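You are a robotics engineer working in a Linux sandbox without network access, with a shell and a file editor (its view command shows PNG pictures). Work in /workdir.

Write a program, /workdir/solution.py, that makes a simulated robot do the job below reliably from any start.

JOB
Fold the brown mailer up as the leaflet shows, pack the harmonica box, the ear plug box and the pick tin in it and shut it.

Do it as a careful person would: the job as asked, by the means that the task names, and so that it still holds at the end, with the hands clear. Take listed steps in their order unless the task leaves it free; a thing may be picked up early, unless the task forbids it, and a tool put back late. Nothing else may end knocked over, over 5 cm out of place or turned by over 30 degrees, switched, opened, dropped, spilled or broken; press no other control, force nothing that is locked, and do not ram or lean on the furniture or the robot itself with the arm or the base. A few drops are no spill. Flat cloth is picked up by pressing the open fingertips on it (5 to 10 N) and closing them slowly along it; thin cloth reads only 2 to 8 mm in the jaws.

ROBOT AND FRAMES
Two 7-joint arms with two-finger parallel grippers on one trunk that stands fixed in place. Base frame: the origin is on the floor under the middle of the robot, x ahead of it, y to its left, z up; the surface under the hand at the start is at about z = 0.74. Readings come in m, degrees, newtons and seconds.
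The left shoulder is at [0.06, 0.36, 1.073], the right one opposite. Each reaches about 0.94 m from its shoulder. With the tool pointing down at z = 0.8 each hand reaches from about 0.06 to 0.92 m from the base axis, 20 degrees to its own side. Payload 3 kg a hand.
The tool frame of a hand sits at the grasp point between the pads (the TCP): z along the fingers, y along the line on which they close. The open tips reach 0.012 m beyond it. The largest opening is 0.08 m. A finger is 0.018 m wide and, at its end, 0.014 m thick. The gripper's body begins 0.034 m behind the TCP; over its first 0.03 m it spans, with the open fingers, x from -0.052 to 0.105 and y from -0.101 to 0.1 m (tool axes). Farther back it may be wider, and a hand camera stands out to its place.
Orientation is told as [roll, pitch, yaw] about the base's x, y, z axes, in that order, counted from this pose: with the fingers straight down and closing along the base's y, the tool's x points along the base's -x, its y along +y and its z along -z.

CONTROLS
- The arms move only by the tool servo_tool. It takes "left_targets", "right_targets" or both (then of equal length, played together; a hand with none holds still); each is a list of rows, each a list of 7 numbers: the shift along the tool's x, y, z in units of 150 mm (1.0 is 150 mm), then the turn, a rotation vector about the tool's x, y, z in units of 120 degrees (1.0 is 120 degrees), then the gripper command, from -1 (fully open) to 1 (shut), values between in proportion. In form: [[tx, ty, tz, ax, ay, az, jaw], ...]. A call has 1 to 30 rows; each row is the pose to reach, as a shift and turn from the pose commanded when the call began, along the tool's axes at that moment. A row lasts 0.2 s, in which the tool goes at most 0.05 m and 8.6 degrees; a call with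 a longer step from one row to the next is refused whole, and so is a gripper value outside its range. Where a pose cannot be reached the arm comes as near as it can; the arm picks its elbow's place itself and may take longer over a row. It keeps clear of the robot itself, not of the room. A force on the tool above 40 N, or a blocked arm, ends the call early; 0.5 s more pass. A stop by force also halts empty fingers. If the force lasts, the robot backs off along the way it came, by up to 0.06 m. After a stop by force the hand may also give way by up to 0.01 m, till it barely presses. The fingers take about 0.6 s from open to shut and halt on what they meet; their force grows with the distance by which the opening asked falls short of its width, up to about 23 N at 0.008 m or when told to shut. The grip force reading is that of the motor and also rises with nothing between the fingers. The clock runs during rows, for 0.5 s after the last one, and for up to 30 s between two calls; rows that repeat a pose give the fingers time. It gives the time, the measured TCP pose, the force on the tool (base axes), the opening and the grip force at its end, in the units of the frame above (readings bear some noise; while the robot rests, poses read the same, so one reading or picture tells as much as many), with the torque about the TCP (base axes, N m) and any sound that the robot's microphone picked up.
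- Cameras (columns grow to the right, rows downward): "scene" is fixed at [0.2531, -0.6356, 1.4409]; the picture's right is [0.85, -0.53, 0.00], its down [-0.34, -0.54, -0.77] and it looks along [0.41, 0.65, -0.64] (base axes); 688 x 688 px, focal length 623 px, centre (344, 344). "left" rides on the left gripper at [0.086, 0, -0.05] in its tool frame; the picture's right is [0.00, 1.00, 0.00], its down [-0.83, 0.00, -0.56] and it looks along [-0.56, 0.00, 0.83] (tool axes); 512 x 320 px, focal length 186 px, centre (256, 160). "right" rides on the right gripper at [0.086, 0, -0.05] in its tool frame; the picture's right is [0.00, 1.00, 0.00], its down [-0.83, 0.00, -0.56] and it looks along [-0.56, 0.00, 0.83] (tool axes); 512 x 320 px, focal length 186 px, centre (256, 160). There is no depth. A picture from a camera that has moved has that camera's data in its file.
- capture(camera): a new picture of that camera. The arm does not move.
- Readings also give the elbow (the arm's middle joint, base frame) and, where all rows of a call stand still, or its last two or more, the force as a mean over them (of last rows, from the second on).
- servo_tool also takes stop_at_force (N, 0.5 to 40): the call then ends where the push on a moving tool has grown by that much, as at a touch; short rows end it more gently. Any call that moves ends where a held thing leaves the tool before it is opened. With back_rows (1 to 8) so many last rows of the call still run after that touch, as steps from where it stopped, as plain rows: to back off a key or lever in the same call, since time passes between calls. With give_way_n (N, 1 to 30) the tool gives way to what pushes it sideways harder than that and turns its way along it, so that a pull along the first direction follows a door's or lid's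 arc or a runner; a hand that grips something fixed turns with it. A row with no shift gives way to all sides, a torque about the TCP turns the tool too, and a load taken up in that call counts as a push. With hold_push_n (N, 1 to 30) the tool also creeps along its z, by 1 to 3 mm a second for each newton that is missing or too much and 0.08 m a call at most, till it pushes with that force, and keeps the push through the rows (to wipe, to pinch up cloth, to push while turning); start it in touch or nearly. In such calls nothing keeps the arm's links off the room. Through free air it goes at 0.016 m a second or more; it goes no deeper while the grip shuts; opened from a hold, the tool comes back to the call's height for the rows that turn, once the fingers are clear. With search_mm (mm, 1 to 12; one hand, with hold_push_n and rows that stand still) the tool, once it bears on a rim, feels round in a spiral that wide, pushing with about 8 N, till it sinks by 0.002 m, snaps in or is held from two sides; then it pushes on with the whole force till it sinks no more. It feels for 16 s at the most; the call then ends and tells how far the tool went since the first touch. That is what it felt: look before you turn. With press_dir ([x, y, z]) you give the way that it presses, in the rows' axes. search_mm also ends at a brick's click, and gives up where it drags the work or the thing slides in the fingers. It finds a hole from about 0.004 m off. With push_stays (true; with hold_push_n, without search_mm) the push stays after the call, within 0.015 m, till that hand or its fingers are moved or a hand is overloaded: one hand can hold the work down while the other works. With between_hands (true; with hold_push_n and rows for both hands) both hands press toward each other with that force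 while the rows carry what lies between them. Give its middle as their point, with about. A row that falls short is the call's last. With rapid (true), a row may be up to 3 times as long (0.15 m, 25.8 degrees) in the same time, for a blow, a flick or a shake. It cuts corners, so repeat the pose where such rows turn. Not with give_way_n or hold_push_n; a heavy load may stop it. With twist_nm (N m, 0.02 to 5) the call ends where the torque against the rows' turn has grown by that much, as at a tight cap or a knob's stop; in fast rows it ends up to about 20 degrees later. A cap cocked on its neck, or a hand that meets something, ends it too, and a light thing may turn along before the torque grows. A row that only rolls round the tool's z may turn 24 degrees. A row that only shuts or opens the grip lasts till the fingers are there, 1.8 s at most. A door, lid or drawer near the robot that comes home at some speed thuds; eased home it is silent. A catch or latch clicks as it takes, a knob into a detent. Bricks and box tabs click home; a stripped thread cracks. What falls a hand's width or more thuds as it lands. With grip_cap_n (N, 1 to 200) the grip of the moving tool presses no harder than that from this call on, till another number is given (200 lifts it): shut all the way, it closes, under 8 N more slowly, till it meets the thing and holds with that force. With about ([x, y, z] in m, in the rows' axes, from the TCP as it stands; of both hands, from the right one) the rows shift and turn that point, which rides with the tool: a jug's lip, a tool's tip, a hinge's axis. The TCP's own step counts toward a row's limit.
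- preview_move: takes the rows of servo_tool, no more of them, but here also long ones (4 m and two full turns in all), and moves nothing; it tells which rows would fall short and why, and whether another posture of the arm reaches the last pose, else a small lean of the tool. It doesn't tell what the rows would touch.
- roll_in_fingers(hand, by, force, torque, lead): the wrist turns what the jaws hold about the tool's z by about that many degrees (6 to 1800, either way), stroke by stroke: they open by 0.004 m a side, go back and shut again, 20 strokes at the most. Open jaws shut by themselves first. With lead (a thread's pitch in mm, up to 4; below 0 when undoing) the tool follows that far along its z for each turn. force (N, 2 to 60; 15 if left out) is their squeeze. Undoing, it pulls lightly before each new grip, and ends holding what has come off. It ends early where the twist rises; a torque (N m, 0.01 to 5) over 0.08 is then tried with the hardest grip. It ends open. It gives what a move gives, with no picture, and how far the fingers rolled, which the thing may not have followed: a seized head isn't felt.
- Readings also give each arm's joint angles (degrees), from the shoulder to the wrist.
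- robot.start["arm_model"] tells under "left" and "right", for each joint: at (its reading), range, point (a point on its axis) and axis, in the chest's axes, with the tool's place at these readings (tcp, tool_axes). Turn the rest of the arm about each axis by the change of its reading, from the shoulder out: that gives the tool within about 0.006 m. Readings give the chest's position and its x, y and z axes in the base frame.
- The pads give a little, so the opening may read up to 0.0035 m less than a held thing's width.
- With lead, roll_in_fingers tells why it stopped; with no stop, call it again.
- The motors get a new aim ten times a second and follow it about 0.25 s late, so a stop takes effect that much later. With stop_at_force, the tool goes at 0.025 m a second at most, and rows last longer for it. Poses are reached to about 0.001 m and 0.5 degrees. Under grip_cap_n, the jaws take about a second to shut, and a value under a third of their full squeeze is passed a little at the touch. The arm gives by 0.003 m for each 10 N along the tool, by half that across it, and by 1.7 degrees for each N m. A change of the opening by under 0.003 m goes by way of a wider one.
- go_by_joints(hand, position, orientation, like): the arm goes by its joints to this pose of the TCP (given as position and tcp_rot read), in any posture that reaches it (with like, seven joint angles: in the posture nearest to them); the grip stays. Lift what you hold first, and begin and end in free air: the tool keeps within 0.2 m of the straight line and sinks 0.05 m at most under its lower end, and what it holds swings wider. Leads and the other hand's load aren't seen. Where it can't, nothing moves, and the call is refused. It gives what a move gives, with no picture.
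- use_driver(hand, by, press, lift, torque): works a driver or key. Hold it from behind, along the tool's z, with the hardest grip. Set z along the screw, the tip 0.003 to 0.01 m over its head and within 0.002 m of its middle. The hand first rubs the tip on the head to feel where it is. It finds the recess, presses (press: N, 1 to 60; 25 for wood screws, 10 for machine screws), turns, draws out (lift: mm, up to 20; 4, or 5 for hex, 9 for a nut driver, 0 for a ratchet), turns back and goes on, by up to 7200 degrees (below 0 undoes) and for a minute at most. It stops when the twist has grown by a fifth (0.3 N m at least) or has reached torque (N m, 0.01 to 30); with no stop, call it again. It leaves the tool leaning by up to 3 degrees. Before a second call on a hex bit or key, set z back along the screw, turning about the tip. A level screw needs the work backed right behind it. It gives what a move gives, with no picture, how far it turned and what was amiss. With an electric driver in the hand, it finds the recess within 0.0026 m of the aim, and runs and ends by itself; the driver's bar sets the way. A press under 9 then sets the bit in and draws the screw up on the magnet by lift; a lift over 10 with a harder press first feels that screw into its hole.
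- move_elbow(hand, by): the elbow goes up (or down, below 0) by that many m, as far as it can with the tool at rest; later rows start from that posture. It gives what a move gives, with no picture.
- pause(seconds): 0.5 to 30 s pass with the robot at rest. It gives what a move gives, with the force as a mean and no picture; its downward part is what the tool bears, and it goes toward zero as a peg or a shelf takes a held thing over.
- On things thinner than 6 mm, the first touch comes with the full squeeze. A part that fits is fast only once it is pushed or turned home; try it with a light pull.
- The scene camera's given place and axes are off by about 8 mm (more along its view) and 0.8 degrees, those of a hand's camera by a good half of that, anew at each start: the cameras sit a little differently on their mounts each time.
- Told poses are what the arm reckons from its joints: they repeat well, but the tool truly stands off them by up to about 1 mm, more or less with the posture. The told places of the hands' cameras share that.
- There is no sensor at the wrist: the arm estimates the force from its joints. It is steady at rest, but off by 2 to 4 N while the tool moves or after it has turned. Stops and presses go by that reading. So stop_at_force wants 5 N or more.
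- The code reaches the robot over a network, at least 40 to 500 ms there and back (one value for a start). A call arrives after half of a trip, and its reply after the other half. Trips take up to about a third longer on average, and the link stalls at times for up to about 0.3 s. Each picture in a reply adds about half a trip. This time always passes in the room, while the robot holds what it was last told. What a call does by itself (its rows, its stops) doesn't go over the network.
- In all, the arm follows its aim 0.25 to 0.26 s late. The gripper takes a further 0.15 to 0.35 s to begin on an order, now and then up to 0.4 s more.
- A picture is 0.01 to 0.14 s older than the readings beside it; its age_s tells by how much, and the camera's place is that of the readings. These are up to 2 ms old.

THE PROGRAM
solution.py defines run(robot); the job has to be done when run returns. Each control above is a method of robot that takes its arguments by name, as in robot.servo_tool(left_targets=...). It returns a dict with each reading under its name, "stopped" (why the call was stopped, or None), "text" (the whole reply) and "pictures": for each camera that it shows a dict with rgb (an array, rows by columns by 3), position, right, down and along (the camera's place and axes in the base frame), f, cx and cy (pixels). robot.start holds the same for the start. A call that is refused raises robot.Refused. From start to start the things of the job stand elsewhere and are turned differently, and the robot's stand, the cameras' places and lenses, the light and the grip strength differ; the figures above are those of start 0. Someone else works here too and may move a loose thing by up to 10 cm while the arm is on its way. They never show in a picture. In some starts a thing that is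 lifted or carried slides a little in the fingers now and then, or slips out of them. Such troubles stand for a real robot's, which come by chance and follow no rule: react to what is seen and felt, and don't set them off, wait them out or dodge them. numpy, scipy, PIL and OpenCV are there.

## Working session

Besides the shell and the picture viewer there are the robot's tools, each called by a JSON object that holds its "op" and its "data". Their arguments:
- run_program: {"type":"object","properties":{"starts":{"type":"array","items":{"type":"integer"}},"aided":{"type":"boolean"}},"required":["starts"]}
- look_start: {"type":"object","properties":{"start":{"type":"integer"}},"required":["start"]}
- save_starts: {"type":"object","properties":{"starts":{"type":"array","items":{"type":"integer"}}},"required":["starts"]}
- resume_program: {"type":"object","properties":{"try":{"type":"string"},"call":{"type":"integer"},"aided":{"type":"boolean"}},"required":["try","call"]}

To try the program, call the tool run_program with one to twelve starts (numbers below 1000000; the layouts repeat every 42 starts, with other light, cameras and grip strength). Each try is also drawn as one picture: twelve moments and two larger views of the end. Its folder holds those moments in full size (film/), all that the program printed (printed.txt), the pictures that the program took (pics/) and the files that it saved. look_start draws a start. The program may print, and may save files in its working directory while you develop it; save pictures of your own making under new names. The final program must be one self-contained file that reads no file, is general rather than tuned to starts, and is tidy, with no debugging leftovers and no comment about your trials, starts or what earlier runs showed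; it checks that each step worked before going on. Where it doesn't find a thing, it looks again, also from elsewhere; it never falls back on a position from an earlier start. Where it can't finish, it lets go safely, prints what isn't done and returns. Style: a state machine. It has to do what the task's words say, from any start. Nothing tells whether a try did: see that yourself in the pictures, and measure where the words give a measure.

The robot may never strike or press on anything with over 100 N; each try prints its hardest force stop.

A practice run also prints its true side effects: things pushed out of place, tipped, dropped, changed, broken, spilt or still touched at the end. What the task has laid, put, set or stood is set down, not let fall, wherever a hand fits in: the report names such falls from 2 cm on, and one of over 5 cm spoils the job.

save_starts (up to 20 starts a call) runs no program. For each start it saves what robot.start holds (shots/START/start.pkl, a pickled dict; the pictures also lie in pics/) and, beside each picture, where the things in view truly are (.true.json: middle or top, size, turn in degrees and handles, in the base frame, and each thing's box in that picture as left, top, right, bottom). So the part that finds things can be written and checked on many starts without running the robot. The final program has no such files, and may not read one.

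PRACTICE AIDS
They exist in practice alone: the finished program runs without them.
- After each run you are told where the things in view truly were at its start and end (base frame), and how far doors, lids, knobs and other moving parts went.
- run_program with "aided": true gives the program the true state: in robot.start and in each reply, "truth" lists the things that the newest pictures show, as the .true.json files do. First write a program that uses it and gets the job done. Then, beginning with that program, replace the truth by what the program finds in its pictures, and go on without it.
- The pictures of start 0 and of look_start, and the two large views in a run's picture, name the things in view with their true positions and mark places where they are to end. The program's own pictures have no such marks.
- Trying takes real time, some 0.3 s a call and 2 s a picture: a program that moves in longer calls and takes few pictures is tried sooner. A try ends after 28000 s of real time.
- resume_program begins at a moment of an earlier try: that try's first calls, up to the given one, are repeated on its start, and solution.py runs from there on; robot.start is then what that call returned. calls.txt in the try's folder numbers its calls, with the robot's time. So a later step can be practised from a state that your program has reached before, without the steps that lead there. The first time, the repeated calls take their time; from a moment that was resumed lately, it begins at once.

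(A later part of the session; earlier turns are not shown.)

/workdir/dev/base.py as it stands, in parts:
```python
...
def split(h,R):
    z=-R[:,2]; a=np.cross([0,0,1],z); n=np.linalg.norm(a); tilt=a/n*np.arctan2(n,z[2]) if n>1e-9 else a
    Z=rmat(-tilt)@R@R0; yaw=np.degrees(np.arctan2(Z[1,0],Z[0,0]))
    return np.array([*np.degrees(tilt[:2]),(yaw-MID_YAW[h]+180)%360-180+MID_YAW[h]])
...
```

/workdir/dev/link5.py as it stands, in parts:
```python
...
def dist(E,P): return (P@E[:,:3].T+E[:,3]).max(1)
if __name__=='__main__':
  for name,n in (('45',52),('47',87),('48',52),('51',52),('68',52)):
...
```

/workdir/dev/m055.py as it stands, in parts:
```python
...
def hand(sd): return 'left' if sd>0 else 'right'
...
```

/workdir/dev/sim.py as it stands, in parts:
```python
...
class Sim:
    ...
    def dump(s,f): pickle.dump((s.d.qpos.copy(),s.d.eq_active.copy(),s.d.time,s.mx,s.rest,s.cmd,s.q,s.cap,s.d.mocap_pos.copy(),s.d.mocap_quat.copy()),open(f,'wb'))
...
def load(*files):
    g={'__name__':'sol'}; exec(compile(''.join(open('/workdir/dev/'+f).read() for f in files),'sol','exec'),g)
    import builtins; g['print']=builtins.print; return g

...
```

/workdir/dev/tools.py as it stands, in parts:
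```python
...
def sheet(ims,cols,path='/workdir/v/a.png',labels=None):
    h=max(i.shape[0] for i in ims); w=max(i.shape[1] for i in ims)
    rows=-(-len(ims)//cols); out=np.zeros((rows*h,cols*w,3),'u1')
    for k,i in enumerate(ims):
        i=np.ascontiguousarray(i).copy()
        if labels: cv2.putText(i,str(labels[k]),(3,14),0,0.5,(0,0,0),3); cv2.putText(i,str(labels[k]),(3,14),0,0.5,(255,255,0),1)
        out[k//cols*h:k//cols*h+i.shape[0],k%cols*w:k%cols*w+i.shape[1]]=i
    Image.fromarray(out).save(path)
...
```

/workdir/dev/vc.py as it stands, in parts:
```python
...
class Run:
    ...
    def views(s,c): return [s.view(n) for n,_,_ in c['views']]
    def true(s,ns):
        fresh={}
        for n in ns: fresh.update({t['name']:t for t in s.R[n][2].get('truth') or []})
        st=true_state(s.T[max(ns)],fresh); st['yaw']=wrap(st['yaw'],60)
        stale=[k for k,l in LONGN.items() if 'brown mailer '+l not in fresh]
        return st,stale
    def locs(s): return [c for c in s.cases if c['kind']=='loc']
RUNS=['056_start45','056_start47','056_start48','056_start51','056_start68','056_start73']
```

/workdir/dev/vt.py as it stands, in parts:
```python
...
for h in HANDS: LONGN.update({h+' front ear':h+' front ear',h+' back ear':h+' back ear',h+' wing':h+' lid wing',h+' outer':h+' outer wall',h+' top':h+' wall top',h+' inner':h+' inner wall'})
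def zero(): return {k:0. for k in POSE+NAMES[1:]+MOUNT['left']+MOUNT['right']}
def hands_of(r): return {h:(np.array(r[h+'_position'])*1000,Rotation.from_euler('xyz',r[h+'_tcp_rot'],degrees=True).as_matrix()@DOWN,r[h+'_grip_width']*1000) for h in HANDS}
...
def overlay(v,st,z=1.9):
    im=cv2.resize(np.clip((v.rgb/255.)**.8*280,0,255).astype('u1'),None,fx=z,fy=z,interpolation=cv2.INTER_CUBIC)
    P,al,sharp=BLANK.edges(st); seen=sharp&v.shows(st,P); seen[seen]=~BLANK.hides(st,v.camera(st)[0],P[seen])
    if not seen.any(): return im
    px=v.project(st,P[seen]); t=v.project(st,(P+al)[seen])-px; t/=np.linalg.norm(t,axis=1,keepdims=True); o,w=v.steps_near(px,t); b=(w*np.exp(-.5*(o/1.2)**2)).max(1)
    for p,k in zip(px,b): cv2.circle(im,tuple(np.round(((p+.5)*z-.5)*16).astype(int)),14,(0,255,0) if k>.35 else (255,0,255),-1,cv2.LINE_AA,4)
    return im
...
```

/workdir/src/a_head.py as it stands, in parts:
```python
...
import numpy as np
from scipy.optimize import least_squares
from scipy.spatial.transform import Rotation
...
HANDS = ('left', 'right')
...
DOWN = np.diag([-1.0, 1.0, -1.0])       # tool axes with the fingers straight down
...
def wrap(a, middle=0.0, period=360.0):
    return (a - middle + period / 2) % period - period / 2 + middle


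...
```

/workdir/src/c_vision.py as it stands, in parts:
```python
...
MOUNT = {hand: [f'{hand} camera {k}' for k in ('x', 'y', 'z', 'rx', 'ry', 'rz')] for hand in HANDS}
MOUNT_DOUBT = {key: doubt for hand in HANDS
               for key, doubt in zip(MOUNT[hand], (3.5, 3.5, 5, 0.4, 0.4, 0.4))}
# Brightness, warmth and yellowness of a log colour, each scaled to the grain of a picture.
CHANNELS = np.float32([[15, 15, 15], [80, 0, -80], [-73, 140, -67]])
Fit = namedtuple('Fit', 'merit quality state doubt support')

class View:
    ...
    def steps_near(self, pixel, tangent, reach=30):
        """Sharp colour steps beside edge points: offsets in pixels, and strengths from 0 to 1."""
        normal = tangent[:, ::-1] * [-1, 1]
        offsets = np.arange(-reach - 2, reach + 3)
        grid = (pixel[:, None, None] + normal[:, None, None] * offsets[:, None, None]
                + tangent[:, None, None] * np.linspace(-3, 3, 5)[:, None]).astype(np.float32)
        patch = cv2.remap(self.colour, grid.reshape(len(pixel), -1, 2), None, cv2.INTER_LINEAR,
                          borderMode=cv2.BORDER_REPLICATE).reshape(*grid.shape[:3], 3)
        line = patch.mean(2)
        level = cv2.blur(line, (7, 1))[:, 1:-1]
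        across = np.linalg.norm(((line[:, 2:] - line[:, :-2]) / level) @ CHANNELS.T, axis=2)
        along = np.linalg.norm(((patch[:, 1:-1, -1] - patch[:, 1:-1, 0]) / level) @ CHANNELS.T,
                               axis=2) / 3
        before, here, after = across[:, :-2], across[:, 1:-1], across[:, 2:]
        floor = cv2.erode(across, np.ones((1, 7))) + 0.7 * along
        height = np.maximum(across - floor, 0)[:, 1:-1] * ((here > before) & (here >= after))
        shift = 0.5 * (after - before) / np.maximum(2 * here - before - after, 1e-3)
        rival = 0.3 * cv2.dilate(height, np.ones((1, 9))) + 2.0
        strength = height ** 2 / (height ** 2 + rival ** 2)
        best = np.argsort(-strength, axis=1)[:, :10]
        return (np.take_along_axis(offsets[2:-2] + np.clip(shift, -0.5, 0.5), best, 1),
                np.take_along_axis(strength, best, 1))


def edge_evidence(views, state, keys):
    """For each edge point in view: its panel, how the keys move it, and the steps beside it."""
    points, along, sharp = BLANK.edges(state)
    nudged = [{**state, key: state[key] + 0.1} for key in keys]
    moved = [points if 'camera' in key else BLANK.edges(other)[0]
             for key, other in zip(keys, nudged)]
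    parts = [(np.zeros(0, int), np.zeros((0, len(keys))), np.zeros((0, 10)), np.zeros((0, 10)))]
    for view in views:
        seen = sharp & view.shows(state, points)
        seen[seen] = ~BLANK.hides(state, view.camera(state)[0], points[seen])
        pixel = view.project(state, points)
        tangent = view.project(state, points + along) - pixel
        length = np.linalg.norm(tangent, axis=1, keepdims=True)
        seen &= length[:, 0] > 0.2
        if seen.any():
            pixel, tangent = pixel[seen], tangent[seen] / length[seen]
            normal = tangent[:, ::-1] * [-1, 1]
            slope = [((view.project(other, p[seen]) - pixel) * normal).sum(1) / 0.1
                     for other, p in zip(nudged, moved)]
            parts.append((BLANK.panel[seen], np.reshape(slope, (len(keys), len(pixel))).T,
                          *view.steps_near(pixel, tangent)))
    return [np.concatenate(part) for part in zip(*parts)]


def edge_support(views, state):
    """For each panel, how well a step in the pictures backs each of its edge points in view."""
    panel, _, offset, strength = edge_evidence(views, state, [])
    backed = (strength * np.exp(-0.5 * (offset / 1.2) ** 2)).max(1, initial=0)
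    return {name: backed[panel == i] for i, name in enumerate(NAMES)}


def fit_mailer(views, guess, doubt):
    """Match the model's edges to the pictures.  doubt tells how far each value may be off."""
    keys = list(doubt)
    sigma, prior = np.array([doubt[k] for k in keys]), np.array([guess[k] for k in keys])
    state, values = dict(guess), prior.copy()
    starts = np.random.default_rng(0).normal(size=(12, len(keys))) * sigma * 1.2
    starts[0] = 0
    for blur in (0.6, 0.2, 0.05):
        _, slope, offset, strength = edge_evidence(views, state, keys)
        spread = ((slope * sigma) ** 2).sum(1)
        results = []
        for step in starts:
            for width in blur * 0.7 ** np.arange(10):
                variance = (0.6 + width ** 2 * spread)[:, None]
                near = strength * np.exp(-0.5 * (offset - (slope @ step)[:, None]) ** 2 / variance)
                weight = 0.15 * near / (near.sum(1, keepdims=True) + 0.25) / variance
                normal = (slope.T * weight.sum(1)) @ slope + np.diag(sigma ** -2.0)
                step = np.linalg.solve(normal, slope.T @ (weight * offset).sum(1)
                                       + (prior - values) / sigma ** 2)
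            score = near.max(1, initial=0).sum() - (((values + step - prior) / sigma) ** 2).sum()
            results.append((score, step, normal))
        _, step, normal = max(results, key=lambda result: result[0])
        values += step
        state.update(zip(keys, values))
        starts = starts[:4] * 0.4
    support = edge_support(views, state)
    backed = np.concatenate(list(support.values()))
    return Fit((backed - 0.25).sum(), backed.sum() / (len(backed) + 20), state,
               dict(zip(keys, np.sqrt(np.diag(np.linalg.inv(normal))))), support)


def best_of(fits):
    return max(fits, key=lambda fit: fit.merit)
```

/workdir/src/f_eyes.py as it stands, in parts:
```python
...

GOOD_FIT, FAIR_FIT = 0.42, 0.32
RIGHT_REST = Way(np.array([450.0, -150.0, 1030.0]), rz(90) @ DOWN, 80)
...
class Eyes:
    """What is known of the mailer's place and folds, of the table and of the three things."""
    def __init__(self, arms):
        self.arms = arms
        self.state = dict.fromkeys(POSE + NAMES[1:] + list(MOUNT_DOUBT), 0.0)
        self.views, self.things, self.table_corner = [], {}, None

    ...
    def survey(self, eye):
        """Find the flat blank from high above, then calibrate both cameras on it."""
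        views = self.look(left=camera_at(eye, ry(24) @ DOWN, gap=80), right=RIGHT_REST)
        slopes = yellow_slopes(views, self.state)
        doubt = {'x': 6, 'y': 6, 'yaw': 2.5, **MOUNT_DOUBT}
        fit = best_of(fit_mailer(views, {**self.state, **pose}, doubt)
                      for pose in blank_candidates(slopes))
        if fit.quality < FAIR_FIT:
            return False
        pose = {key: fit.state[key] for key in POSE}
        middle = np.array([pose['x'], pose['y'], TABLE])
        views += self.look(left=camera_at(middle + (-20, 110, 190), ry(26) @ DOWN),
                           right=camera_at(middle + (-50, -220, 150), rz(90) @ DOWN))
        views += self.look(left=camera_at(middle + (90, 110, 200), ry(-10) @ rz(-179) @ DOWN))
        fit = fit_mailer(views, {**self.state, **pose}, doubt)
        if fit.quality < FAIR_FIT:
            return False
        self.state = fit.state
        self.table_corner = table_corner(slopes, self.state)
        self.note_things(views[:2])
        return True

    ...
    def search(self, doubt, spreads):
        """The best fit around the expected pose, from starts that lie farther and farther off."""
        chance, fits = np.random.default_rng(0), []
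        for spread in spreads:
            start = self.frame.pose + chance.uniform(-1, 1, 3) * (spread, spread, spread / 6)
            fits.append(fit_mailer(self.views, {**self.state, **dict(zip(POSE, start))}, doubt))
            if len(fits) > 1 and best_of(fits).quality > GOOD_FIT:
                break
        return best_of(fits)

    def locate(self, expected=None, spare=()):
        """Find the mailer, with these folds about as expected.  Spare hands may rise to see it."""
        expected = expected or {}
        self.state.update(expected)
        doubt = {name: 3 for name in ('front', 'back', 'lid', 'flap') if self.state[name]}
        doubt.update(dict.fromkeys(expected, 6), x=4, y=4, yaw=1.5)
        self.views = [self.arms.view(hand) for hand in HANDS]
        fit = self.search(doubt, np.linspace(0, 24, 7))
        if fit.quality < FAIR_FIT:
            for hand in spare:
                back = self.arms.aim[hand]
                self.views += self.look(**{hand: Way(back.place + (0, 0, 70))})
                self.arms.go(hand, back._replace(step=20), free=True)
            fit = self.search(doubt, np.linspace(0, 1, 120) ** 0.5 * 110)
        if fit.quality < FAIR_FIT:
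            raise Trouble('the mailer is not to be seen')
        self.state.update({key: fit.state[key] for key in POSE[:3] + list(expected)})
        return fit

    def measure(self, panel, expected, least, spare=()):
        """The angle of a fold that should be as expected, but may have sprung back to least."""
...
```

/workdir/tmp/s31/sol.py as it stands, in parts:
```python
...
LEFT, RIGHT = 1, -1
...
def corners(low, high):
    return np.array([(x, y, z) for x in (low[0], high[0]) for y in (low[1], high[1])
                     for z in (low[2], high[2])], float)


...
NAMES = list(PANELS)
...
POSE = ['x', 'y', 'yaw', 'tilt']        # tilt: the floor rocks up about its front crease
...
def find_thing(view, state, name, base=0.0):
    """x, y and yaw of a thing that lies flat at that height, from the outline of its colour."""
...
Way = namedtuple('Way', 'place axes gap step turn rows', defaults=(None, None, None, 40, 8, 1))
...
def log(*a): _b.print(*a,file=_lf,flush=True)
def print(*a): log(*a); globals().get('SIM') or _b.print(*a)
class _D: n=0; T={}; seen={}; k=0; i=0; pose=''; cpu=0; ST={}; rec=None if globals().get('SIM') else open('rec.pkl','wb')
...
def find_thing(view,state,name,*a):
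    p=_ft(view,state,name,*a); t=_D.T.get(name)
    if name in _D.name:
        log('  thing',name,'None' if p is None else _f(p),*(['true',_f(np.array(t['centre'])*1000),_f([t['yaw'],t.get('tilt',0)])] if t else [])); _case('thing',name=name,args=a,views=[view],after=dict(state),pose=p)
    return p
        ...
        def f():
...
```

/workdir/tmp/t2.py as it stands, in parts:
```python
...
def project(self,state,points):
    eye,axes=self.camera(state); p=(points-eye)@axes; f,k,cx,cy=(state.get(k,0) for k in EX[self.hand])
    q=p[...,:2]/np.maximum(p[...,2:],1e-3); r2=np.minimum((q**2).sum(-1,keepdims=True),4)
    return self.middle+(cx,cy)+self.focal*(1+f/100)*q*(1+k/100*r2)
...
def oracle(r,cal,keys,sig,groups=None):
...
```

```bash
cd /workdir && python3 - <<'E'
import re
p='src/c_vision.py'; s=open(p).read()
s=s.replace('''MOUNT_DOUBT = {key: doubt for hand in HANDS
               for key, doubt in zip(MOUNT[hand], (3.5, 3.5, 5, 0.4, 0.4, 0.4))}
''','''MOUNTS = MOUNT['left'] + MOUNT['right']
MOUNT_DOUBT = np.diag(np.square((3.5, 3.5, 8, 0.4, 0.4, 0.4) * 2))
''')
s=s.replace("Fit = namedtuple('Fit', 'merit quality state doubt support')","Fit = namedtuple('Fit', 'merit quality state')")
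a=s.index('def edge_support'); b=s.index('def best_of')
s=s[:a]+'''def fit_mailer(views, guess, doubt):
    """Match the model's edges to the pictures.  doubt tells how far each value may be off.

    The cameras' mounts are refined along with them.
    """
    keys = list(doubt) + MOUNTS
    covariance = block_diag(np.diag(np.square(list(doubt.values()))), guess['mount doubt'])
    trust, prior = np.linalg.inv(covariance), np.array([guess[key] for key in keys])
    state, values = dict(guess), prior.copy()
    starts = np.random.default_rng(0).multivariate_normal(0 * prior, 1.5 * covariance, 12)
    starts[0] = 0
    for blur in (0.6, 0.2, 0.05):
        slope, offset, strength = edge_evidence(views, state, keys)[1:]
        spread = (slope @ covariance * slope).sum(1)
        results = []
        for step in starts:
            for width in blur * 0.7 ** np.arange(10):
                variance = (0.6 + width ** 2 * spread)[:, None]
                near = strength * np.exp(-0.5 * (offset - (slope @ step)[:, None]) ** 2 / variance)
                weight = 0.15 * near / (near.sum(1, keepdims=True) + 0.25) / variance
                normal = (slope.T * weight.sum(1)) @ slope + trust
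                step = np.linalg.solve(normal, slope.T @ (weight * offset).sum(1)
                                       + trust @ (prior - values))
            change = values + step - prior
            results.append((near.max(1, initial=0).sum() - change @ trust @ change, step, normal))
        _, step, normal = max(results, key=lambda result: result[0])
        values += step
        state.update(zip(keys, values))
        starts = starts[:4] * 0.4
    state['mount doubt'] = np.linalg.inv(normal)[len(doubt):, len(doubt):] + MOUNT_DOUBT * DRIFT
    offset, strength = edge_evidence(views, state, [])[2:]
    backed = (strength * np.exp(-0.5 * (offset / 1.2) ** 2)).max(1, initial=0)
    return Fit((backed - 0.25).sum(), backed.sum() / (len(backed) + 20), state)


'''+s[b:]
s=s.replace("# Brightness, warmth","DRIFT = 0.001\n# Brightness, warmth")
open(p,'w').write(s)
p='src/a_head.py'; s=open(p).read(); s=s.replace("from scipy.optimize","from scipy.linalg import block_diag\nfrom scipy.optimize"); open(p,'w').write(s)
p='src/f_eyes.py'; s=open(p).read()
s=s.replace("self.state = dict.fromkeys(POSE + NAMES[1:] + list(MOUNT_DOUBT), 0.0)","self.state = {**dict.fromkeys(POSE + NAMES[1:] + MOUNTS, 0.0), 'mount doubt': MOUNT_DOUBT}")
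s=s.replace("doubt = {'x': 6, 'y': 6, 'yaw': 2.5, **MOUNT_DOUBT}","doubt = {'x': 6, 'y': 6, 'yaw': 2.5}")
open(p,'w').write(s)
p='dev/vt.py'; s=open(p).read()
s=s.replace("def zero(): return {k:0. for k in POSE+NAMES[1:]+MOUNT['left']+MOUNT['right']}","def zero(): return {**{k:0. for k in POSE+NAMES[1:]+MOUNTS},'mount doubt':MOUNT_DOUBT}")
open(p,'w').write(s)
E
cat > dev/rp.py <<'E'
# replay the recorded looks of real runs through the present Eyes
from vc import *
import vt
from multiprocessing import Pool
class FakeArms:
    def __init__(s): s.q=[]; s.aim={h:Way(np.zeros(3),DOWN,0) for h in HANDS}
    def move(s,*a,**k): pass
    go=move
    def view(s,hand):
        v=next((v for v in s.q if v.hand==hand),None)
        if v is None: return s.last[hand]
        s.q.remove(v); s.__dict__.setdefault('last',{})[hand]=v; return v
def nominal(c,k,st):
    """what the job would have set before this look"""
    i=c['i']; e=dict(c['expected'] or {}); u={}
    return e,u
def replay(name):
    r=Run(name); A=FakeArms(); E=Eyes(A); A.q=[r.view(n) for n in r.caps[:5]]; assert E.survey((0,0,0)); out=[]; prev=None; cnt=Counter(); C=r.cases
    for j,c in enumerate(C):
        if c['kind']=='thing':
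            t=c['T'].get(c['name']); p=find_thing(r.views(c)[0],E.state,c['name'],*c['args'])
            out.append((name,c['i'],'thing',c['name'],None if p is None else np.r_[p[:2]-np.array(t['centre'][:2])*1000,wrap(p[2]-t['yaw'],0,180)])); continue
        if c['kind']!='loc': continue
        m=C[j+1] if j+1<len(C) and C[j+1]['kind']=='meas' else None
        if prev:
            for k in POSE+NAMES[1:]:
                if abs(c['before'][k]-prev[k])>1e-6 and not ('ear' in k and c['before'][k]>110): E.state[k]=c['before'][k]
        prev=(m or c)['after'] or c['before']; k=cnt[c['i']]; cnt[c['i']]+=1
        A.q=r.views(c); st,stale=r.true([v[0] for v in c['views']]); t0=time.process_time()
        try: f=HOOK(E,c,m,k)
        except Trouble: out.append((name,c['i'],'LOST')); E.state.update({k:st[k] for k in POSE[:3]}); continue
        out.append((name,c['i'],'loc',np.array([E.state[k]-st[k] for k in POSE[:3]]+[E.q,time.process_time()-t0]),{k:E.state[k]-st[k] for k in ['back','front']+list(c['expected'] or []) if k not in stale},m and (m['panel'],E.state[m['panel']]),np.array([E.state[k] for k in MOUNTS]),dict(E.state),[v[0] for v in c['views']]))
    return out
_l=Eyes.locate
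def _loc(s,*a,**k): f=_l(s,*a,**k); s.q=f.quality; return f
Eyes.locate=_loc
def HOOK(E,c,m,k):
    exec(open('/workdir/dev/hook.py').read(),{**globals(),**locals()})
if __name__=='__main__':
    for a in sys.argv[1:]:
        if '=' in a: exec(a,vt.__dict__); exec(a)
    with Pool(2) as p: O=sum(p.map(replay,RUNS),[])
    pickle.dump(O,open('/workdir/tmp/rp.pkl','wb')); L=[o for o in O if o[2]=='loc']
    if '-v' in sys.argv:
        for i in sorted({o[1] for o in L}):
            v=np.array([o[3] for o in L if o[1]==i]); ang={}
            for o in L:
                if o[1]==i:
                    for k,e in o[4].items(): ang[k]=max(ang.get(k,0),e,key=abs)
            print(i,len(v),'mean',v.mean(0)[:2].round(1),'max',abs(v).max(0)[:3].round(1),f'q{v[:,3].min():.2f} {v[:,4].max():.1f}s',*[f'{k}:{e:.0f}' for k,e in ang.items() if abs(e)>3],'|',*[f'{o[5][1]:.0f}' for o in L if o[1]==i and o[5]])
        print(*[o[4].round(1) if o[4] is not None else None for o in O if o[2]=='thing'])
    v=np.array([o[3] for o in L if o[1]!=7]); print('rms',np.sqrt((v**2).mean(0)),'max',abs(v).max(0),'n>2:',(abs(v[:,:2]).max(1)>2).sum(),'of',len(v),[o[:2] for o in O if o[2]=='LOST'])
E
cat > dev/hook.py <<'E'
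if m: E.measure(m['panel'],m['expected'],m['least'],['left'])
else: E.locate(c['expected'],['left']); E.state['tilt']=0.
E
time dev/py dev/rp.py -v
```

```text
2 13 mean [-0.1  0.7] max [2.  3.  0.5] q0.54 0.4s | 10 -0 10 11 11 11 11
3 6 mean [0.3 1.5] max [2.8 3.4 0.4] q0.53 0.8s | 67 66 68 67 66 66
4 4 mean [-0.4  0.7] max [1.6 0.8 0.3] q0.56 0.6s | 66 66
5 10 mean [0.5 1.4] max [2.8 3.4 0.5] q0.44 1.0s | 67 65 68 67 66
6 5 mean [0.1 1. ] max [1.1 2.5 0.8] q0.45 1.0s | 28 26 28 28 27
7 10 mean [-0.5  0.9] max [3.9 1.9 2. ] q0.34 11.6s back:-4 | 74 74 60 74 74
8 5 mean [0.4 1. ] max [1.5 2.1 0.3] q0.52 0.6s front:-8 | 92 92 92 92 91
9 15 mean [0.4 0.6] max [1.5 1.8 0.4] q0.41 1.7s back:22 right front ear:5 | 62 93 62 90 61 84 63 92 60 89
10 5 mean [ 0.1 -1.5] max [0.9 3.9 0.4] q0.48 1.5s back:5 | 84 87 88 90 88
11 15 mean [ 0.4 -0.2] max [1.7 2.6 0.6] q0.36 1.6s back:12 | 86 87 86 88 87 91 86 91 86 89
12 6 mean [ 0.1 -0.6] max [1.  2.2 0.3] q0.40 2.1s back:7 | 84 -17 86 84 88 85
13 5 mean [0.2 1.3] max [0.9 2.8 0.4] q0.49 0.8s | 91 90 91 91 91
14 5 mean [-0.2  0.6] max [1.4 1.5 0.9] q0.43 1.3s back:7 | 84 85 81 86 83
15 9 mean [ 1.5 -0.1] max [6.  3.2 1.1] q0.42 1.6s back:6 right outer:24 | 87 86 87 5 84 86 84 87 84
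16 2 mean [ 3.1 -2.6] max [4.3 3.8 0.6] q0.42 0.9s back:4 right wing:-6 | 86
17 3 mean [1.2 1.4] max [1.5 3.1 0.1] q0.51 0.9s back:4 | 87 94
18 1 mean [ 1.4 -0.5] max [1.4 0.5 0.2] q0.54 0.8s | -69
19 1 mean [ 1.3 -1.4] max [1.3 1.4 0.8] q0.52 0.3s |
20 1 mean [2.  0.9] max [2.  0.9 0.5] q0.57 0.3s |
21 1 mean [2.  0.9] max [2.  0.9 0.5] q0.59 0.3s |
22 1 mean [ 2.6 -3. ] max [2.6 3.  0.5] q0.55 0.3s |
23 2 mean [ 0.4 -3.2] max [0.9 3.3 0.3] q0.40 1.3s back:-5 lid:7 | 49
24 1 mean [-2.  -3.6] max [2.  3.6 0.2] q0.42 1.5s back:-5 | 103
25 2 mean [ 0.7 -3.1] max [0.7 3.1 0.9] q0.49 0.9s | 90 92
[ 1.5  1.4 -0.6] [3.8 0.5 0.1] [ 3.7  0.2 -0.3] [1.9 1.9 1.2] [ 0.8  2.2 -0.6] [ 1.6  3.1 -1.2] [ 6.9 -1.  -0.9] [ 9.  -0.3 -0.9] [ 2.3  7.5 -0.4] [1.  3.3 0.4] [1.7 2.2 0.5] [ 4.5 -3.4  0.5] [ 3.7 -3.3  0.4] [ 2.3 -3.6  0.3] [ 2.9 -3.1  1.1]
rms [1.22 1.57 0.34 0.52 0.87] max [5.99 3.9  1.09 0.63 2.09] n>2: 27 of 118 [('056_start47', 2)]
real	1m11.714s
user	2m18.343s
sys	0m0.629s
```

```bash
cd /workdir && cat > tmp/t6.py <<'E'
from vc import *
OR=pickle.load(open('tmp/oracle.pkl','rb'))
ims=[]
for name in ('056_start45','056_start51','056_start68'):
    r=Run(name); st={**zero(),**OR[name]}
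    for n in r.caps[2:4]:
        v=r.view(n); tcp,tool,gap=v.hands[v.hand]; z=4
        im=cv2.resize(np.clip((v.rgb/255.)**.7*280,0,255).astype('u1'),None,fx=z,fy=z,interpolation=cv2.INTER_CUBIC)
        for s in(-1,1):
            for p in corners((-8.7,s*gap/2,-6),(8.7,s*(gap/2+13.5),12)):
                q=v.project(st,tcp+tool@p); cv2.circle(im,tuple(np.round(((q+.5)*z-.5)*16).astype(int)),30,(255,0,0),-1,cv2.LINE_AA,4)
        ims.append(im[z*130:z*320,z*126:z*386][::1,::1]); 
ims=[np.hstack([i[100:560,:340],i[100:560,-340:]]) for i in ims]
sheet(ims,2)
E
dev/py tmp/t6.py
```

```text
(no output)
```

View /workdir/v/a.png

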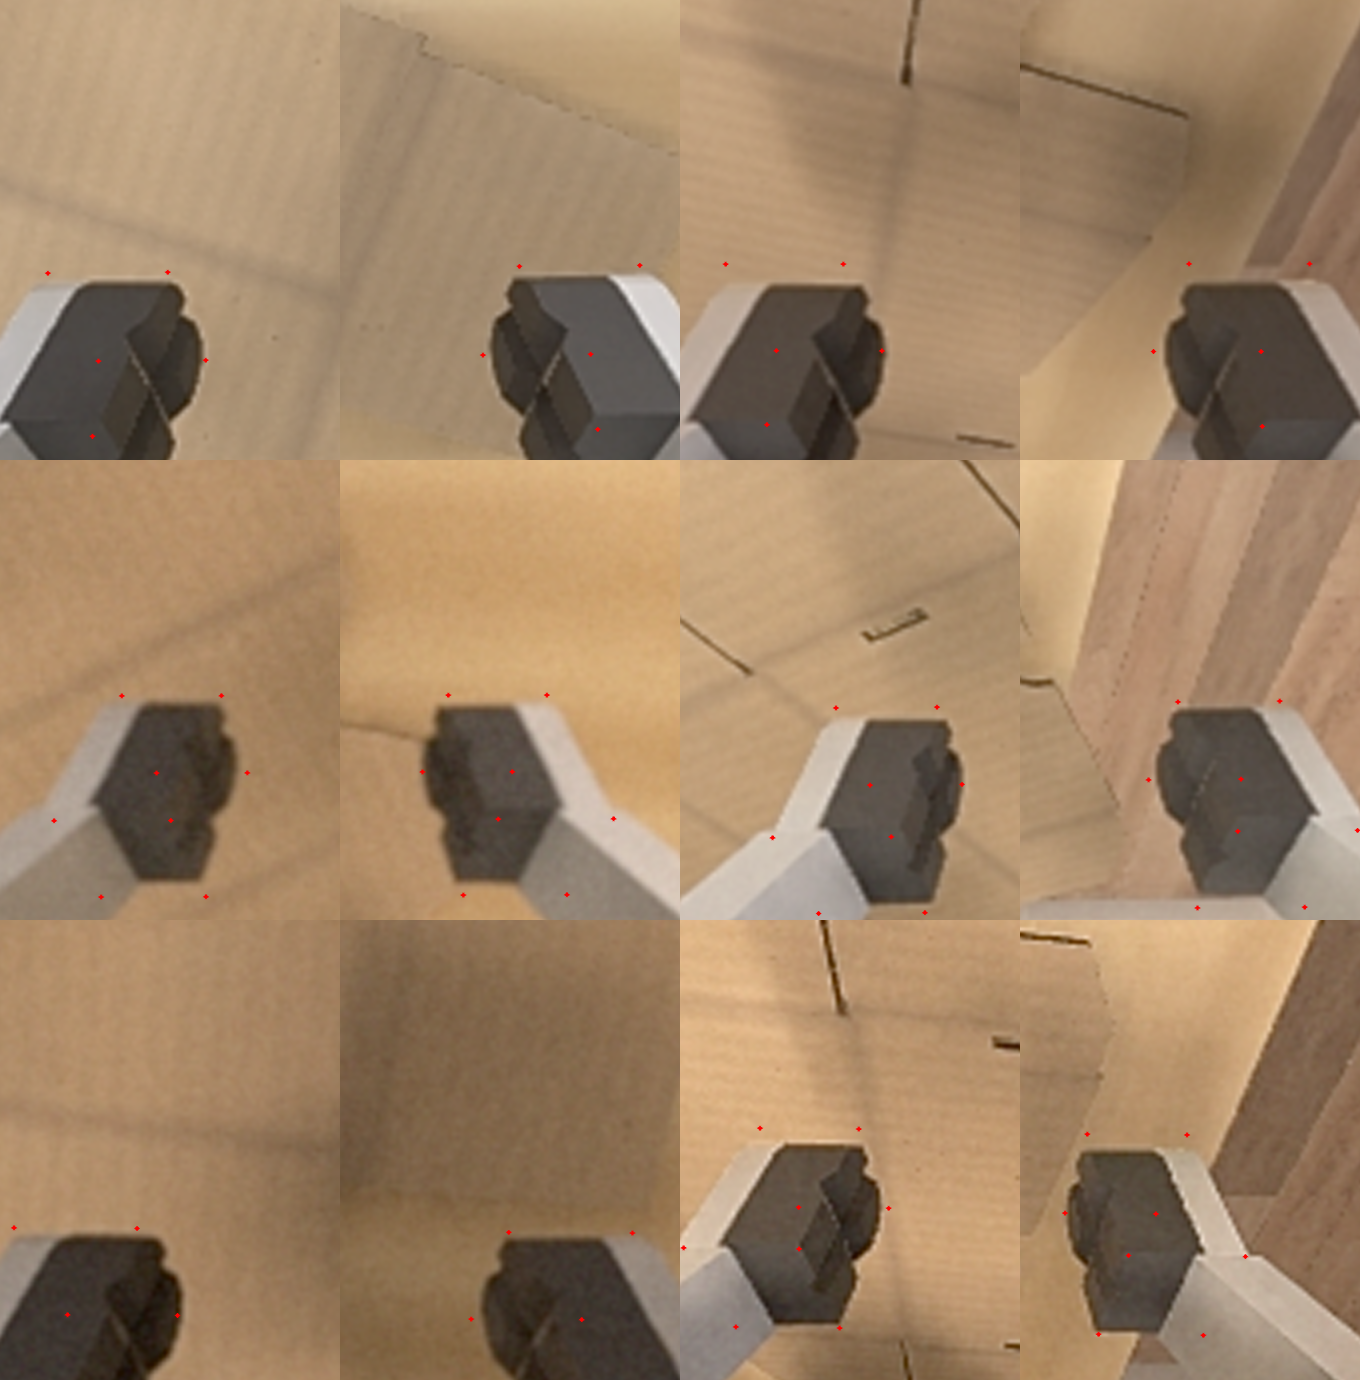

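```bash
cd /workdir && cat > tmp/t7.py <<'E'
from vc import *
from scipy.optimize import minimize
OR=pickle.load(open('tmp/oracle.pkl','rb'))
def pad_shift(view,pixel,reach=25,Z=4):
    low=np.floor(pixel.min(0)).astype(int)-4; high=np.ceil(pixel.max(0)).astype(int)+5
    t=np.full((high-low)[::-1]*Z,255,np.uint8)
    cv2.fillConvexPoly(t,cv2.convexHull(np.round(((pixel-low+.5)*Z-.5)*16).astype(np.int32)),0,cv2.LINE_AA,4)
    g=cv2.getRectSubPix(np.log(view.colour.sum(2)),(high-low+2*reach).tolist(),((low+high-1)/2).tolist())
    _,s,_,p=cv2.minMaxLoc(cv2.matchTemplate(cv2.resize(g,None,fx=Z,fy=Z),t.astype(np.float32),cv2.TM_CCOEFF_NORMED))
    return np.array(p)/Z-reach,s
def cal(view,state,B,its=3,reach=25):
    tcp,tool,gap=view.hands[view.hand]; w,y0,y1,z0,z1=B
    pads=np.array([corners((-w,s*(gap/2+y0),z0),(w,s*(gap/2+y1),z1))@tool.T+tcp for s in(1,-1)])
    st=dict(state); prior=np.zeros(12)
    for it in range(its):
        px=view.project(st,pads); R=[pad_shift(view,p,reach) for p in px]; sh=np.ravel([r[0] for r in R])
        J=np.array([(view.project({**st,k:st[k]+.1},pads)-px).mean(1).ravel()/.1 for k in MOUNTS]).T
        K=MOUNT_DOUBT@J.T@np.linalg.inv(J@MOUNT_DOUBT@J.T+.3*np.eye(4)); v=np.array([st[k] for k in MOUNTS])
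        st.update(zip(MOUNTS,K@(sh+J@v)))
    return st,[r[1] for r in R],view.project(st,pads).mean(1),pads
if __name__=='__main__':
    V=[]
    for name in RUNS:
        r=Run(name); V+=[(name,r.view(n)) for n in r.caps[:4]]
    B=np.array([8.7,.5,9.3,-6.5,11.3]); S=[cal(v,zero(),B)[0] for _,v in V]
    def cost(B): return -np.mean([cal(v,s,B,2,3)[1] for (_,v),s in zip(V[::2]+V[1::4],S[::2]+S[1::4])])
    for rep in range(2):
      for i in range(5):
        c=[(cost(B+np.eye(5)[i]*d),d) for d in (-1.2,-.8,-.4,0,.4,.8,1.2)]; B[i]+=min(c)[1]
      print(B,min(c))
    for name,v in V:
        st,q,px,pads=cal(v,zero(),B); o={**zero(),**OR[name]}
        print(name,v.hand[0],np.array([st[k] for k in MOUNT[v.hand]]),np.array(q),'px-oracle',(px-v.project(o,pads).mean(1)).ravel())
E
time dev/py tmp/t7.py
```

```text
[ 8.3  0.9 10.1 -5.3 10.5] (np.float64(-0.8443222335643239), -0.8)
[ 8.7  0.9 10.1 -5.3 10.5] (np.float64(-0.8449655547738075), 0)
056_start45 l [-1.36  0.57  9.55  0.01  0.11  0.31] [0.91 0.89] px-oracle [-2.95 -2.27  4.43 -2.73]
056_start45 r [ 1.05 -0.37  9.42  0.03 -0.09 -0.23] [0.41 0.9 ] px-oracle [-0.63  2.83  3.05  2.06]
056_start45 l [-1.2   0.56 10.28  0.01  0.12  0.31] [0.87 0.92] px-oracle [-2.36 -1.39  3.03 -1.83]
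056_start45 r [ 0.51 -0.18  8.28  0.02  0.04  0.05] [0.92 0.89] px-oracle [-0.92  0.41  5.63  0.9 ]
056_start47 l [-0.71  0.02 -3.22 -0.01 -0.    0.04] [0.94 0.9 ] px-oracle [-1.22 -0.99  2.42 -0.43]
056_start47 r [ 2.76 -0.11  0.76  0.   -0.25 -0.75] [0.6  0.89] px-oracle [-3.14  6.44  4.22  3.81]
056_start47 l [-0.46 -0.16 -3.21 -0.   -0.07 -0.12] [0.88 0.9 ] px-oracle [-1.66 -0.31  1.92 -0.36]
056_start47 r [ 2.55  2.31  1.57 -0.04  0.12  0.1 ] [0.85 0.87] px-oracle [-2.25  0.38  3.37  1.09]
056_start48 l [ 4.16 -3.73 -3.59  0.08  0.07 -0.13] [0.94 0.92] px-oracle [-0.38  0.11  3.51 -0.68]
056_start48 r [ 1.83 -5.2  -1.83  0.11 -0.08 -0.28] [0.62 0.87] px-oracle [-3.99  2.65  3.21  0.71]
056_start48 l [ 3.63 -3.87 -3.9   0.08  0.11 -0.  ] [0.91 0.9 ] px-oracle [ 0.46 -0.13  4.92 -0.45]
056_start48 r [ 1.5  -3.27 -0.47  0.07  0.27  0.46] [0.93 0.85] px-oracle [-2.3  -1.49  2.27 -0.56]
056_start51 l [ 2.09 -1.67 -7.8   0.02 -0.01 -0.18] [0.9  0.91] px-oracle [-4.47  1.08 -0.75  0.41]
056_start51 r [-3.84 -4.39 -9.69  0.08 -0.66 -1.17] [0.48 0.89] px-oracle [-7.83  5.33  3.29 -0.67]
056_start51 l [ 1.6  -0.77 -8.41  0.   -0.04 -0.22] [0.9  0.93] px-oracle [-4.   -1.1   0.78 -1.95]
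056_start51 r [-5.66 -0.93 -5.92  0.01  0.14  0.71] [0.93 0.9 ] px-oracle [-1.43 -1.86  3.63 -1.25]
056_start68 l [ 1.25 -2.77 10.84  0.07 -0.02 -0.11] [0.94 0.9 ] px-oracle [-2.02 -1.61  3.63 -0.89]
056_start68 r [-4.71 11.3  10.42 -0.2   1.84  5.48] [0.58 0.66] px-oracle [ 37.28 -19.92   2.82   4.03]
056_start68 l [ 0.66 -2.41  9.96  0.06 -0.06 -0.15] [0.94 0.9 ] px-oracle [-1.71 -3.59  6.44 -3.07]
056_start68 r [ 5.94  0.48 -8.64 -0.03  0.04 -0.36] [0.91 0.88] px-oracle [-2.57  0.48  1.54  0.99]
056_start73 l [-1.41 -4.77  0.27  0.1   0.22  0.51] [0.93 0.88] px-oracle [-3.15 -1.12  1.73 -1.66]
056_start73 r [ 3.   -3.65  1.22  0.08  0.02 -0.14] [0.73 0.91] px-oracle [-2.69 -0.55  9.23 -1.71]
056_start73 l [-0.82 -4.93  0.52  0.1   0.2   0.43] [0.88 0.93] px-oracle [-4.13 -0.36  0.21 -1.17]
056_start73 r [ 2.83 -3.79  1.47  0.08  0.11  0.06] [0.91 0.91] px-oracle [-2.14 -0.32  9.17 -0.65]
real	0m31.017s
user	0m30.722s
sys	0m0.304s
```

```bash
cd /workdir && python3 - <<'E'
p='src/c_vision.py'; s=open(p).read()
s=s.replace('''def edge_evidence(''','''    def dark_patch_near(self, outline, reach=25, zoom=4):
        """How far from this convex outline a dark patch of its shape lies, and how alike it is."""
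        low, high = outline.min(0).astype(int) - 4, outline.max(0).astype(int) + 6
        shape = np.full((high - low)[::-1] * zoom, 255, np.uint8)
        hull = cv2.convexHull((((outline - low + 0.5) * zoom - 0.5) * 16).astype(np.int32))
        cv2.fillConvexPoly(shape, hull, 0, cv2.LINE_AA, 4)
        around = cv2.getRectSubPix(np.log(self.colour.sum(2)), (high - low + 2 * reach).tolist(),
                                   ((low + high - 1) / 2).tolist())
        _, likeness, _, place = cv2.minMaxLoc(cv2.matchTemplate(
            cv2.resize(around, None, fx=zoom, fy=zoom), np.float32(shape), cv2.TM_CCOEFF_NORMED))
        return np.array(place) / zoom - reach, likeness


def fit_pads(view, guess):
    """Refine a camera's mount by where it sees the dark pads of its own open fingers."""
    tcp, tool, gap = view.hands[view.hand]
    pads = np.array([corners((-8.7, side * (gap / 2 - 0.5), -5), (8.7, side * (gap / 2 + 8.7), 10.8))
                     for side in (LEFT, RIGHT)]) @ tool.T + tcp
    state, doubt = dict(guess), guess['mount doubt']
    values = prior = np.array([guess[key] for key in MOUNTS])
    for _ in range(3):
        pixel = view.project(state, pads)
        shifts, likeness = zip(*map(view.dark_patch_near, pixel))
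        slope = np.array([(view.project({**state, key: state[key] + 0.1}, pads) - pixel).mean(1)
                          for key in MOUNTS]).reshape(-1, 4).T / 0.1
        gain = doubt @ slope.T @ np.linalg.inv(slope @ doubt @ slope.T + PAD_NOISE * np.eye(4))
        values = prior + gain @ (np.ravel(shifts) + slope @ (values - prior))
        state.update(zip(MOUNTS, values))
    return {**state, 'mount doubt': doubt - gain @ slope @ doubt} if min(likeness) > 0.8 else guess


def edge_evidence(''').replace("take_along_axis(strength, best, 1))\n\n\n    def dark","take_along_axis(strength, best, 1))\n\n    def dark").replace("DRIFT = 0.001\n","DRIFT = 0.001\nPAD_NOISE = 0.5\n")
open(p,'w').write(s)
p='src/f_eyes.py'; s=open(p).read()
s=s.replace("fit = fit_mailer(views, {**self.state, **pose}, doubt)\n        if","fit = fit_mailer(views, fit_pads(views[2], fit_pads(views[3], {**self.state, **pose})), doubt)\n        if")
s=s.replace("for key in POSE[:3] + list(expected)})","for key in POSE[:3] + list(expected) + KEEP})")
s=s.replace("GOOD_FIT, FAIR","KEEP = MOUNTS + ['mount doubt']\nGOOD_FIT, FAIR")
open(p,'w').write(s)
E
sed -i "s/for k in POSE+NAMES\[1:\]:/for k in POSE+NAMES[1:]:/" dev/rp.py; for a in "PAD_NOISE=1e4" "PAD_NOISE=.5;KEEP=[]" "PAD_NOISE=.5" ; do dev/py dev/rp.py "$a"; done; grep -B3 -A12 -m1 AGAIN runs/056_start47/log.txt | cut -c1-130
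```

```text
rms [0.9  1.23 0.25 0.53 0.83] max [4.63 3.53 0.96 0.63 1.97] n>2: 13 of 118 [('056_start47', 2)]
rms [0.99 1.21 0.25 0.52 0.82] max [4.46 3.43 0.97 0.63 2.01] n>2: 16 of 118 [('056_start47', 2)]
rms [0.92 1.14 0.24 0.53 0.84] max [4.69 3.46 0.97 0.63 1.99] n>2: 15 of 118 [('056_start47', 2)]
  1.2 #12 t=23 l80 R80 
  1.3 #13 t=30 l80 R80  | 564 329 103 0
  1.4 #14 t=31 l80 R80 
  AGAIN make room at the front edge survey
-- 0 survey #14
  0.5 #15 t=34 l80 R80 
  0.6 #16 t=38 l80 r80 
  0.7 #17 t=43 L80 R80 
  0.8 #20 t=47 L80 R80 
  0.9 #23 t=52 L80 r80 
  survey 564.2 329.6 102.9 true 564.0 329.0 103.0 corner [300. 532.] {'e': '364 1 67', 'p': '572 11 113', 'h': '470 14 160'}
-- 1 make room at the front edge #24
-- 2 pry up the front wall #24
  2.1 #25 t=55 l80 R0 
  2.2 #26 t=59 L50 r0 
  2.3 #27 t=62 L50[-2 0 16] r0 
```

```bash
cd /workdir && cat > dev/hook.py <<'E'
i=c['i']; S=E.state; p=m and m['panel']
if i==8: S.update({'front':63,'left back ear':-19,'right back ear':-19})
if p and 'front ear' in p: S['back']=71
if p and 'back ear' in p: S['back']=78
if p and 'outer' in p: h=p.split()[0]; S.update({'back':85,h+' top':9,h+' inner':6,h+' front ear':89,h+' back ear':89})
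for h in HANDS:
    if S[h+' top']==82: S.update({h+' top':88,h+' inner':92})
if i==23 and m: S.update(back=90,flap=70)
if m: E.measure(m['panel'],m['expected'],m['least'],['left'])
else: E.locate(c['expected'],['left']); E.state['tilt']=0.
E
python3 - <<'E'
p='/workdir/dev/rp.py'; s=open(p).read()
s=s.replace("A.q=[r.view(n) for n in r.caps[:5]]; assert E.survey((0,0,0)); out","A.q=[r.view(n) for n in r.caps if n<r.locs()[0]['views'][0][0]]\n    while A.q: assert E.survey((0,0,0))\n    out")
open(p,'w').write(s)
p='/workdir/src/f_eyes.py'; s=open(p).read()
s=s.replace("for key in POSE[:3] + list(expected) + KEEP})","for key in list(doubt) + KEEP})")
open(p,'w').write(s)
E
dev/py dev/rp.py "PAD_NOISE=1e4"; dev/py dev/rp.py -v
```

```text
rms [0.91 1.21 0.23 0.55 0.8 ] max [4.88 3.53 0.6  0.63 1.51] n>2: 15 of 119 []
2 14 mean [-0.8 -0. ] max [2.1 1.8 0.3] q0.53 0.4s | 9 -0 10 11 11 11 11
3 6 mean [-0.2  0.6] max [1.4 1.9 0.4] q0.55 0.8s | 67 66 68 67 66 66
4 4 mean [-0.8  0.3] max [2.3 0.6 0.2] q0.55 0.6s | 66 66
5 10 mean [-0.1  0.8] max [1.4 2.  0.4] q0.46 1.1s | 67 65 68 67 66
6 5 mean [-0.2  0.6] max [0.8 1.6 0.6] q0.46 1.0s | 27 26 28 27 27
7 10 mean [-0.3  0. ] max [4.3 1.1 2.6] q0.35 11.7s back:-4 | 74 70 60 75 74
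8 5 mean [0.3 0.3] max [0.9 1.  0.3] q0.58 0.5s back:-18 | 92 72 89 95 92
9 15 mean [0.1 0.1] max [0.7 0.9 0.2] q0.52 1.1s back:-21 right front ear:3 | 62 90 62 90 61 84 63 92 61 90
10 5 mean [ 0.3 -1.1] max [1.2 3.4 0.2] q0.51 1.5s right back ear:4 | 86 87 87 90 88
11 15 mean [ 0.3 -0.6] max [0.9 3.2 0.2] q0.45 1.1s | 86 88 86 87 86 91 86 91 86 90
12 6 mean [-0.  -0.4] max [1.  1.1 0.3] q0.48 1.5s | 83 -18 85 83 89 84
13 5 mean [0.3 0.6] max [0.7 2.1 0.2] q0.48 0.7s | 91 90 91 90 91
14 5 mean [0.1 0.1] max [1.2 1.1 0.4] q0.46 1.2s | 83 83 82 85 83
15 9 mean [ 1.1 -0. ] max [4.3 2.4 0.6] q0.42 1.1s right outer:31 | 87 85 87 11 91 86 83 87 84
16 2 mean [ 1.3 -2.3] max [1.9 2.6 0.3] q0.42 0.8s front:-3 | 92
17 3 mean [ 0.7 -1.5] max [0.9 1.7 0.1] q0.55 0.9s left wing:-5 | 87 90
18 1 mean [ 0.7 -1.5] max [0.7 1.5 0. ] q0.57 0.9s | -69
19 1 mean [-0.4 -1. ] max [0.4 1.  0.2] q0.62 0.3s |
20 1 mean [ 0.6 -1.4] max [0.6 1.4 0.4] q0.58 0.4s |
21 1 mean [ 0.6 -1.3] max [0.6 1.3 0.4] q0.60 0.4s |
22 1 mean [ 0.2 -1.8] max [0.2 1.8 0.3] q0.56 0.3s |
23 2 mean [ 0.8 -1.4] max [1.3 1.9 0.3] q0.50 0.8s | 44
24 1 mean [ 0.8 -1.1] max [0.8 1.1 0.2] q0.52 0.7s | 100
25 2 mean [1.2 0.1] max [1.2 0.2 0.5] q0.59 0.9s | 90 92
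[ 0.3 -1.7 -0.9] [ 1.1 -0.9 -0.1] [ 1.1 -1.2 -0.5] [ 0.6 -0.7  1. ] [-0.5 -0.5 -0.8] [ 0.5  0.1 -1.4] [ 3.9 -1.  -1.1] [ 6.1 -0.2 -1. ] [ 1.   4.9 -0.6] [-0.3  0.6  0.2] [ 0.7 -0.6  0.3] [ 1.7 -2.5  0.3] [ 0.9 -2.4  0.2] [-0.3 -2.2  0.1] [ 0.2 -1.6  0.9]
rms [0.89 1.13 0.22 0.55 0.82] max [4.29 3.43 0.63 0.63 1.51] n>2: 14 of 119 []
```

```bash
cd /workdir && cat > dev/ov.py <<'E'
# overlays: ov.py 47:8:0 51:10:0 ...
from vc import *
O=[o for o in pickle.load(open('/workdir/tmp/rp.pkl','rb')) if o[2]=='loc']; ims=[]; lab=[]
for a in sys.argv[1:]:
    s,i,k=a.split(':'); o=[o for o in O if o[0].endswith('t'+s) and o[1]==int(i)][int(k)]; r=Run(o[0])
    for n in o[8][:2]: ims.append(overlay(r.view(n),o[7],1.4)); lab.append(f'{a} {r.view(n).hand} {o[3][:4].round(1)}')
sheet(ims,2,labels=lab)
E
dev/py dev/ov.py 47:8:0 51:10:0 45:15:1 51:23:1
```

```text
(no output)
```

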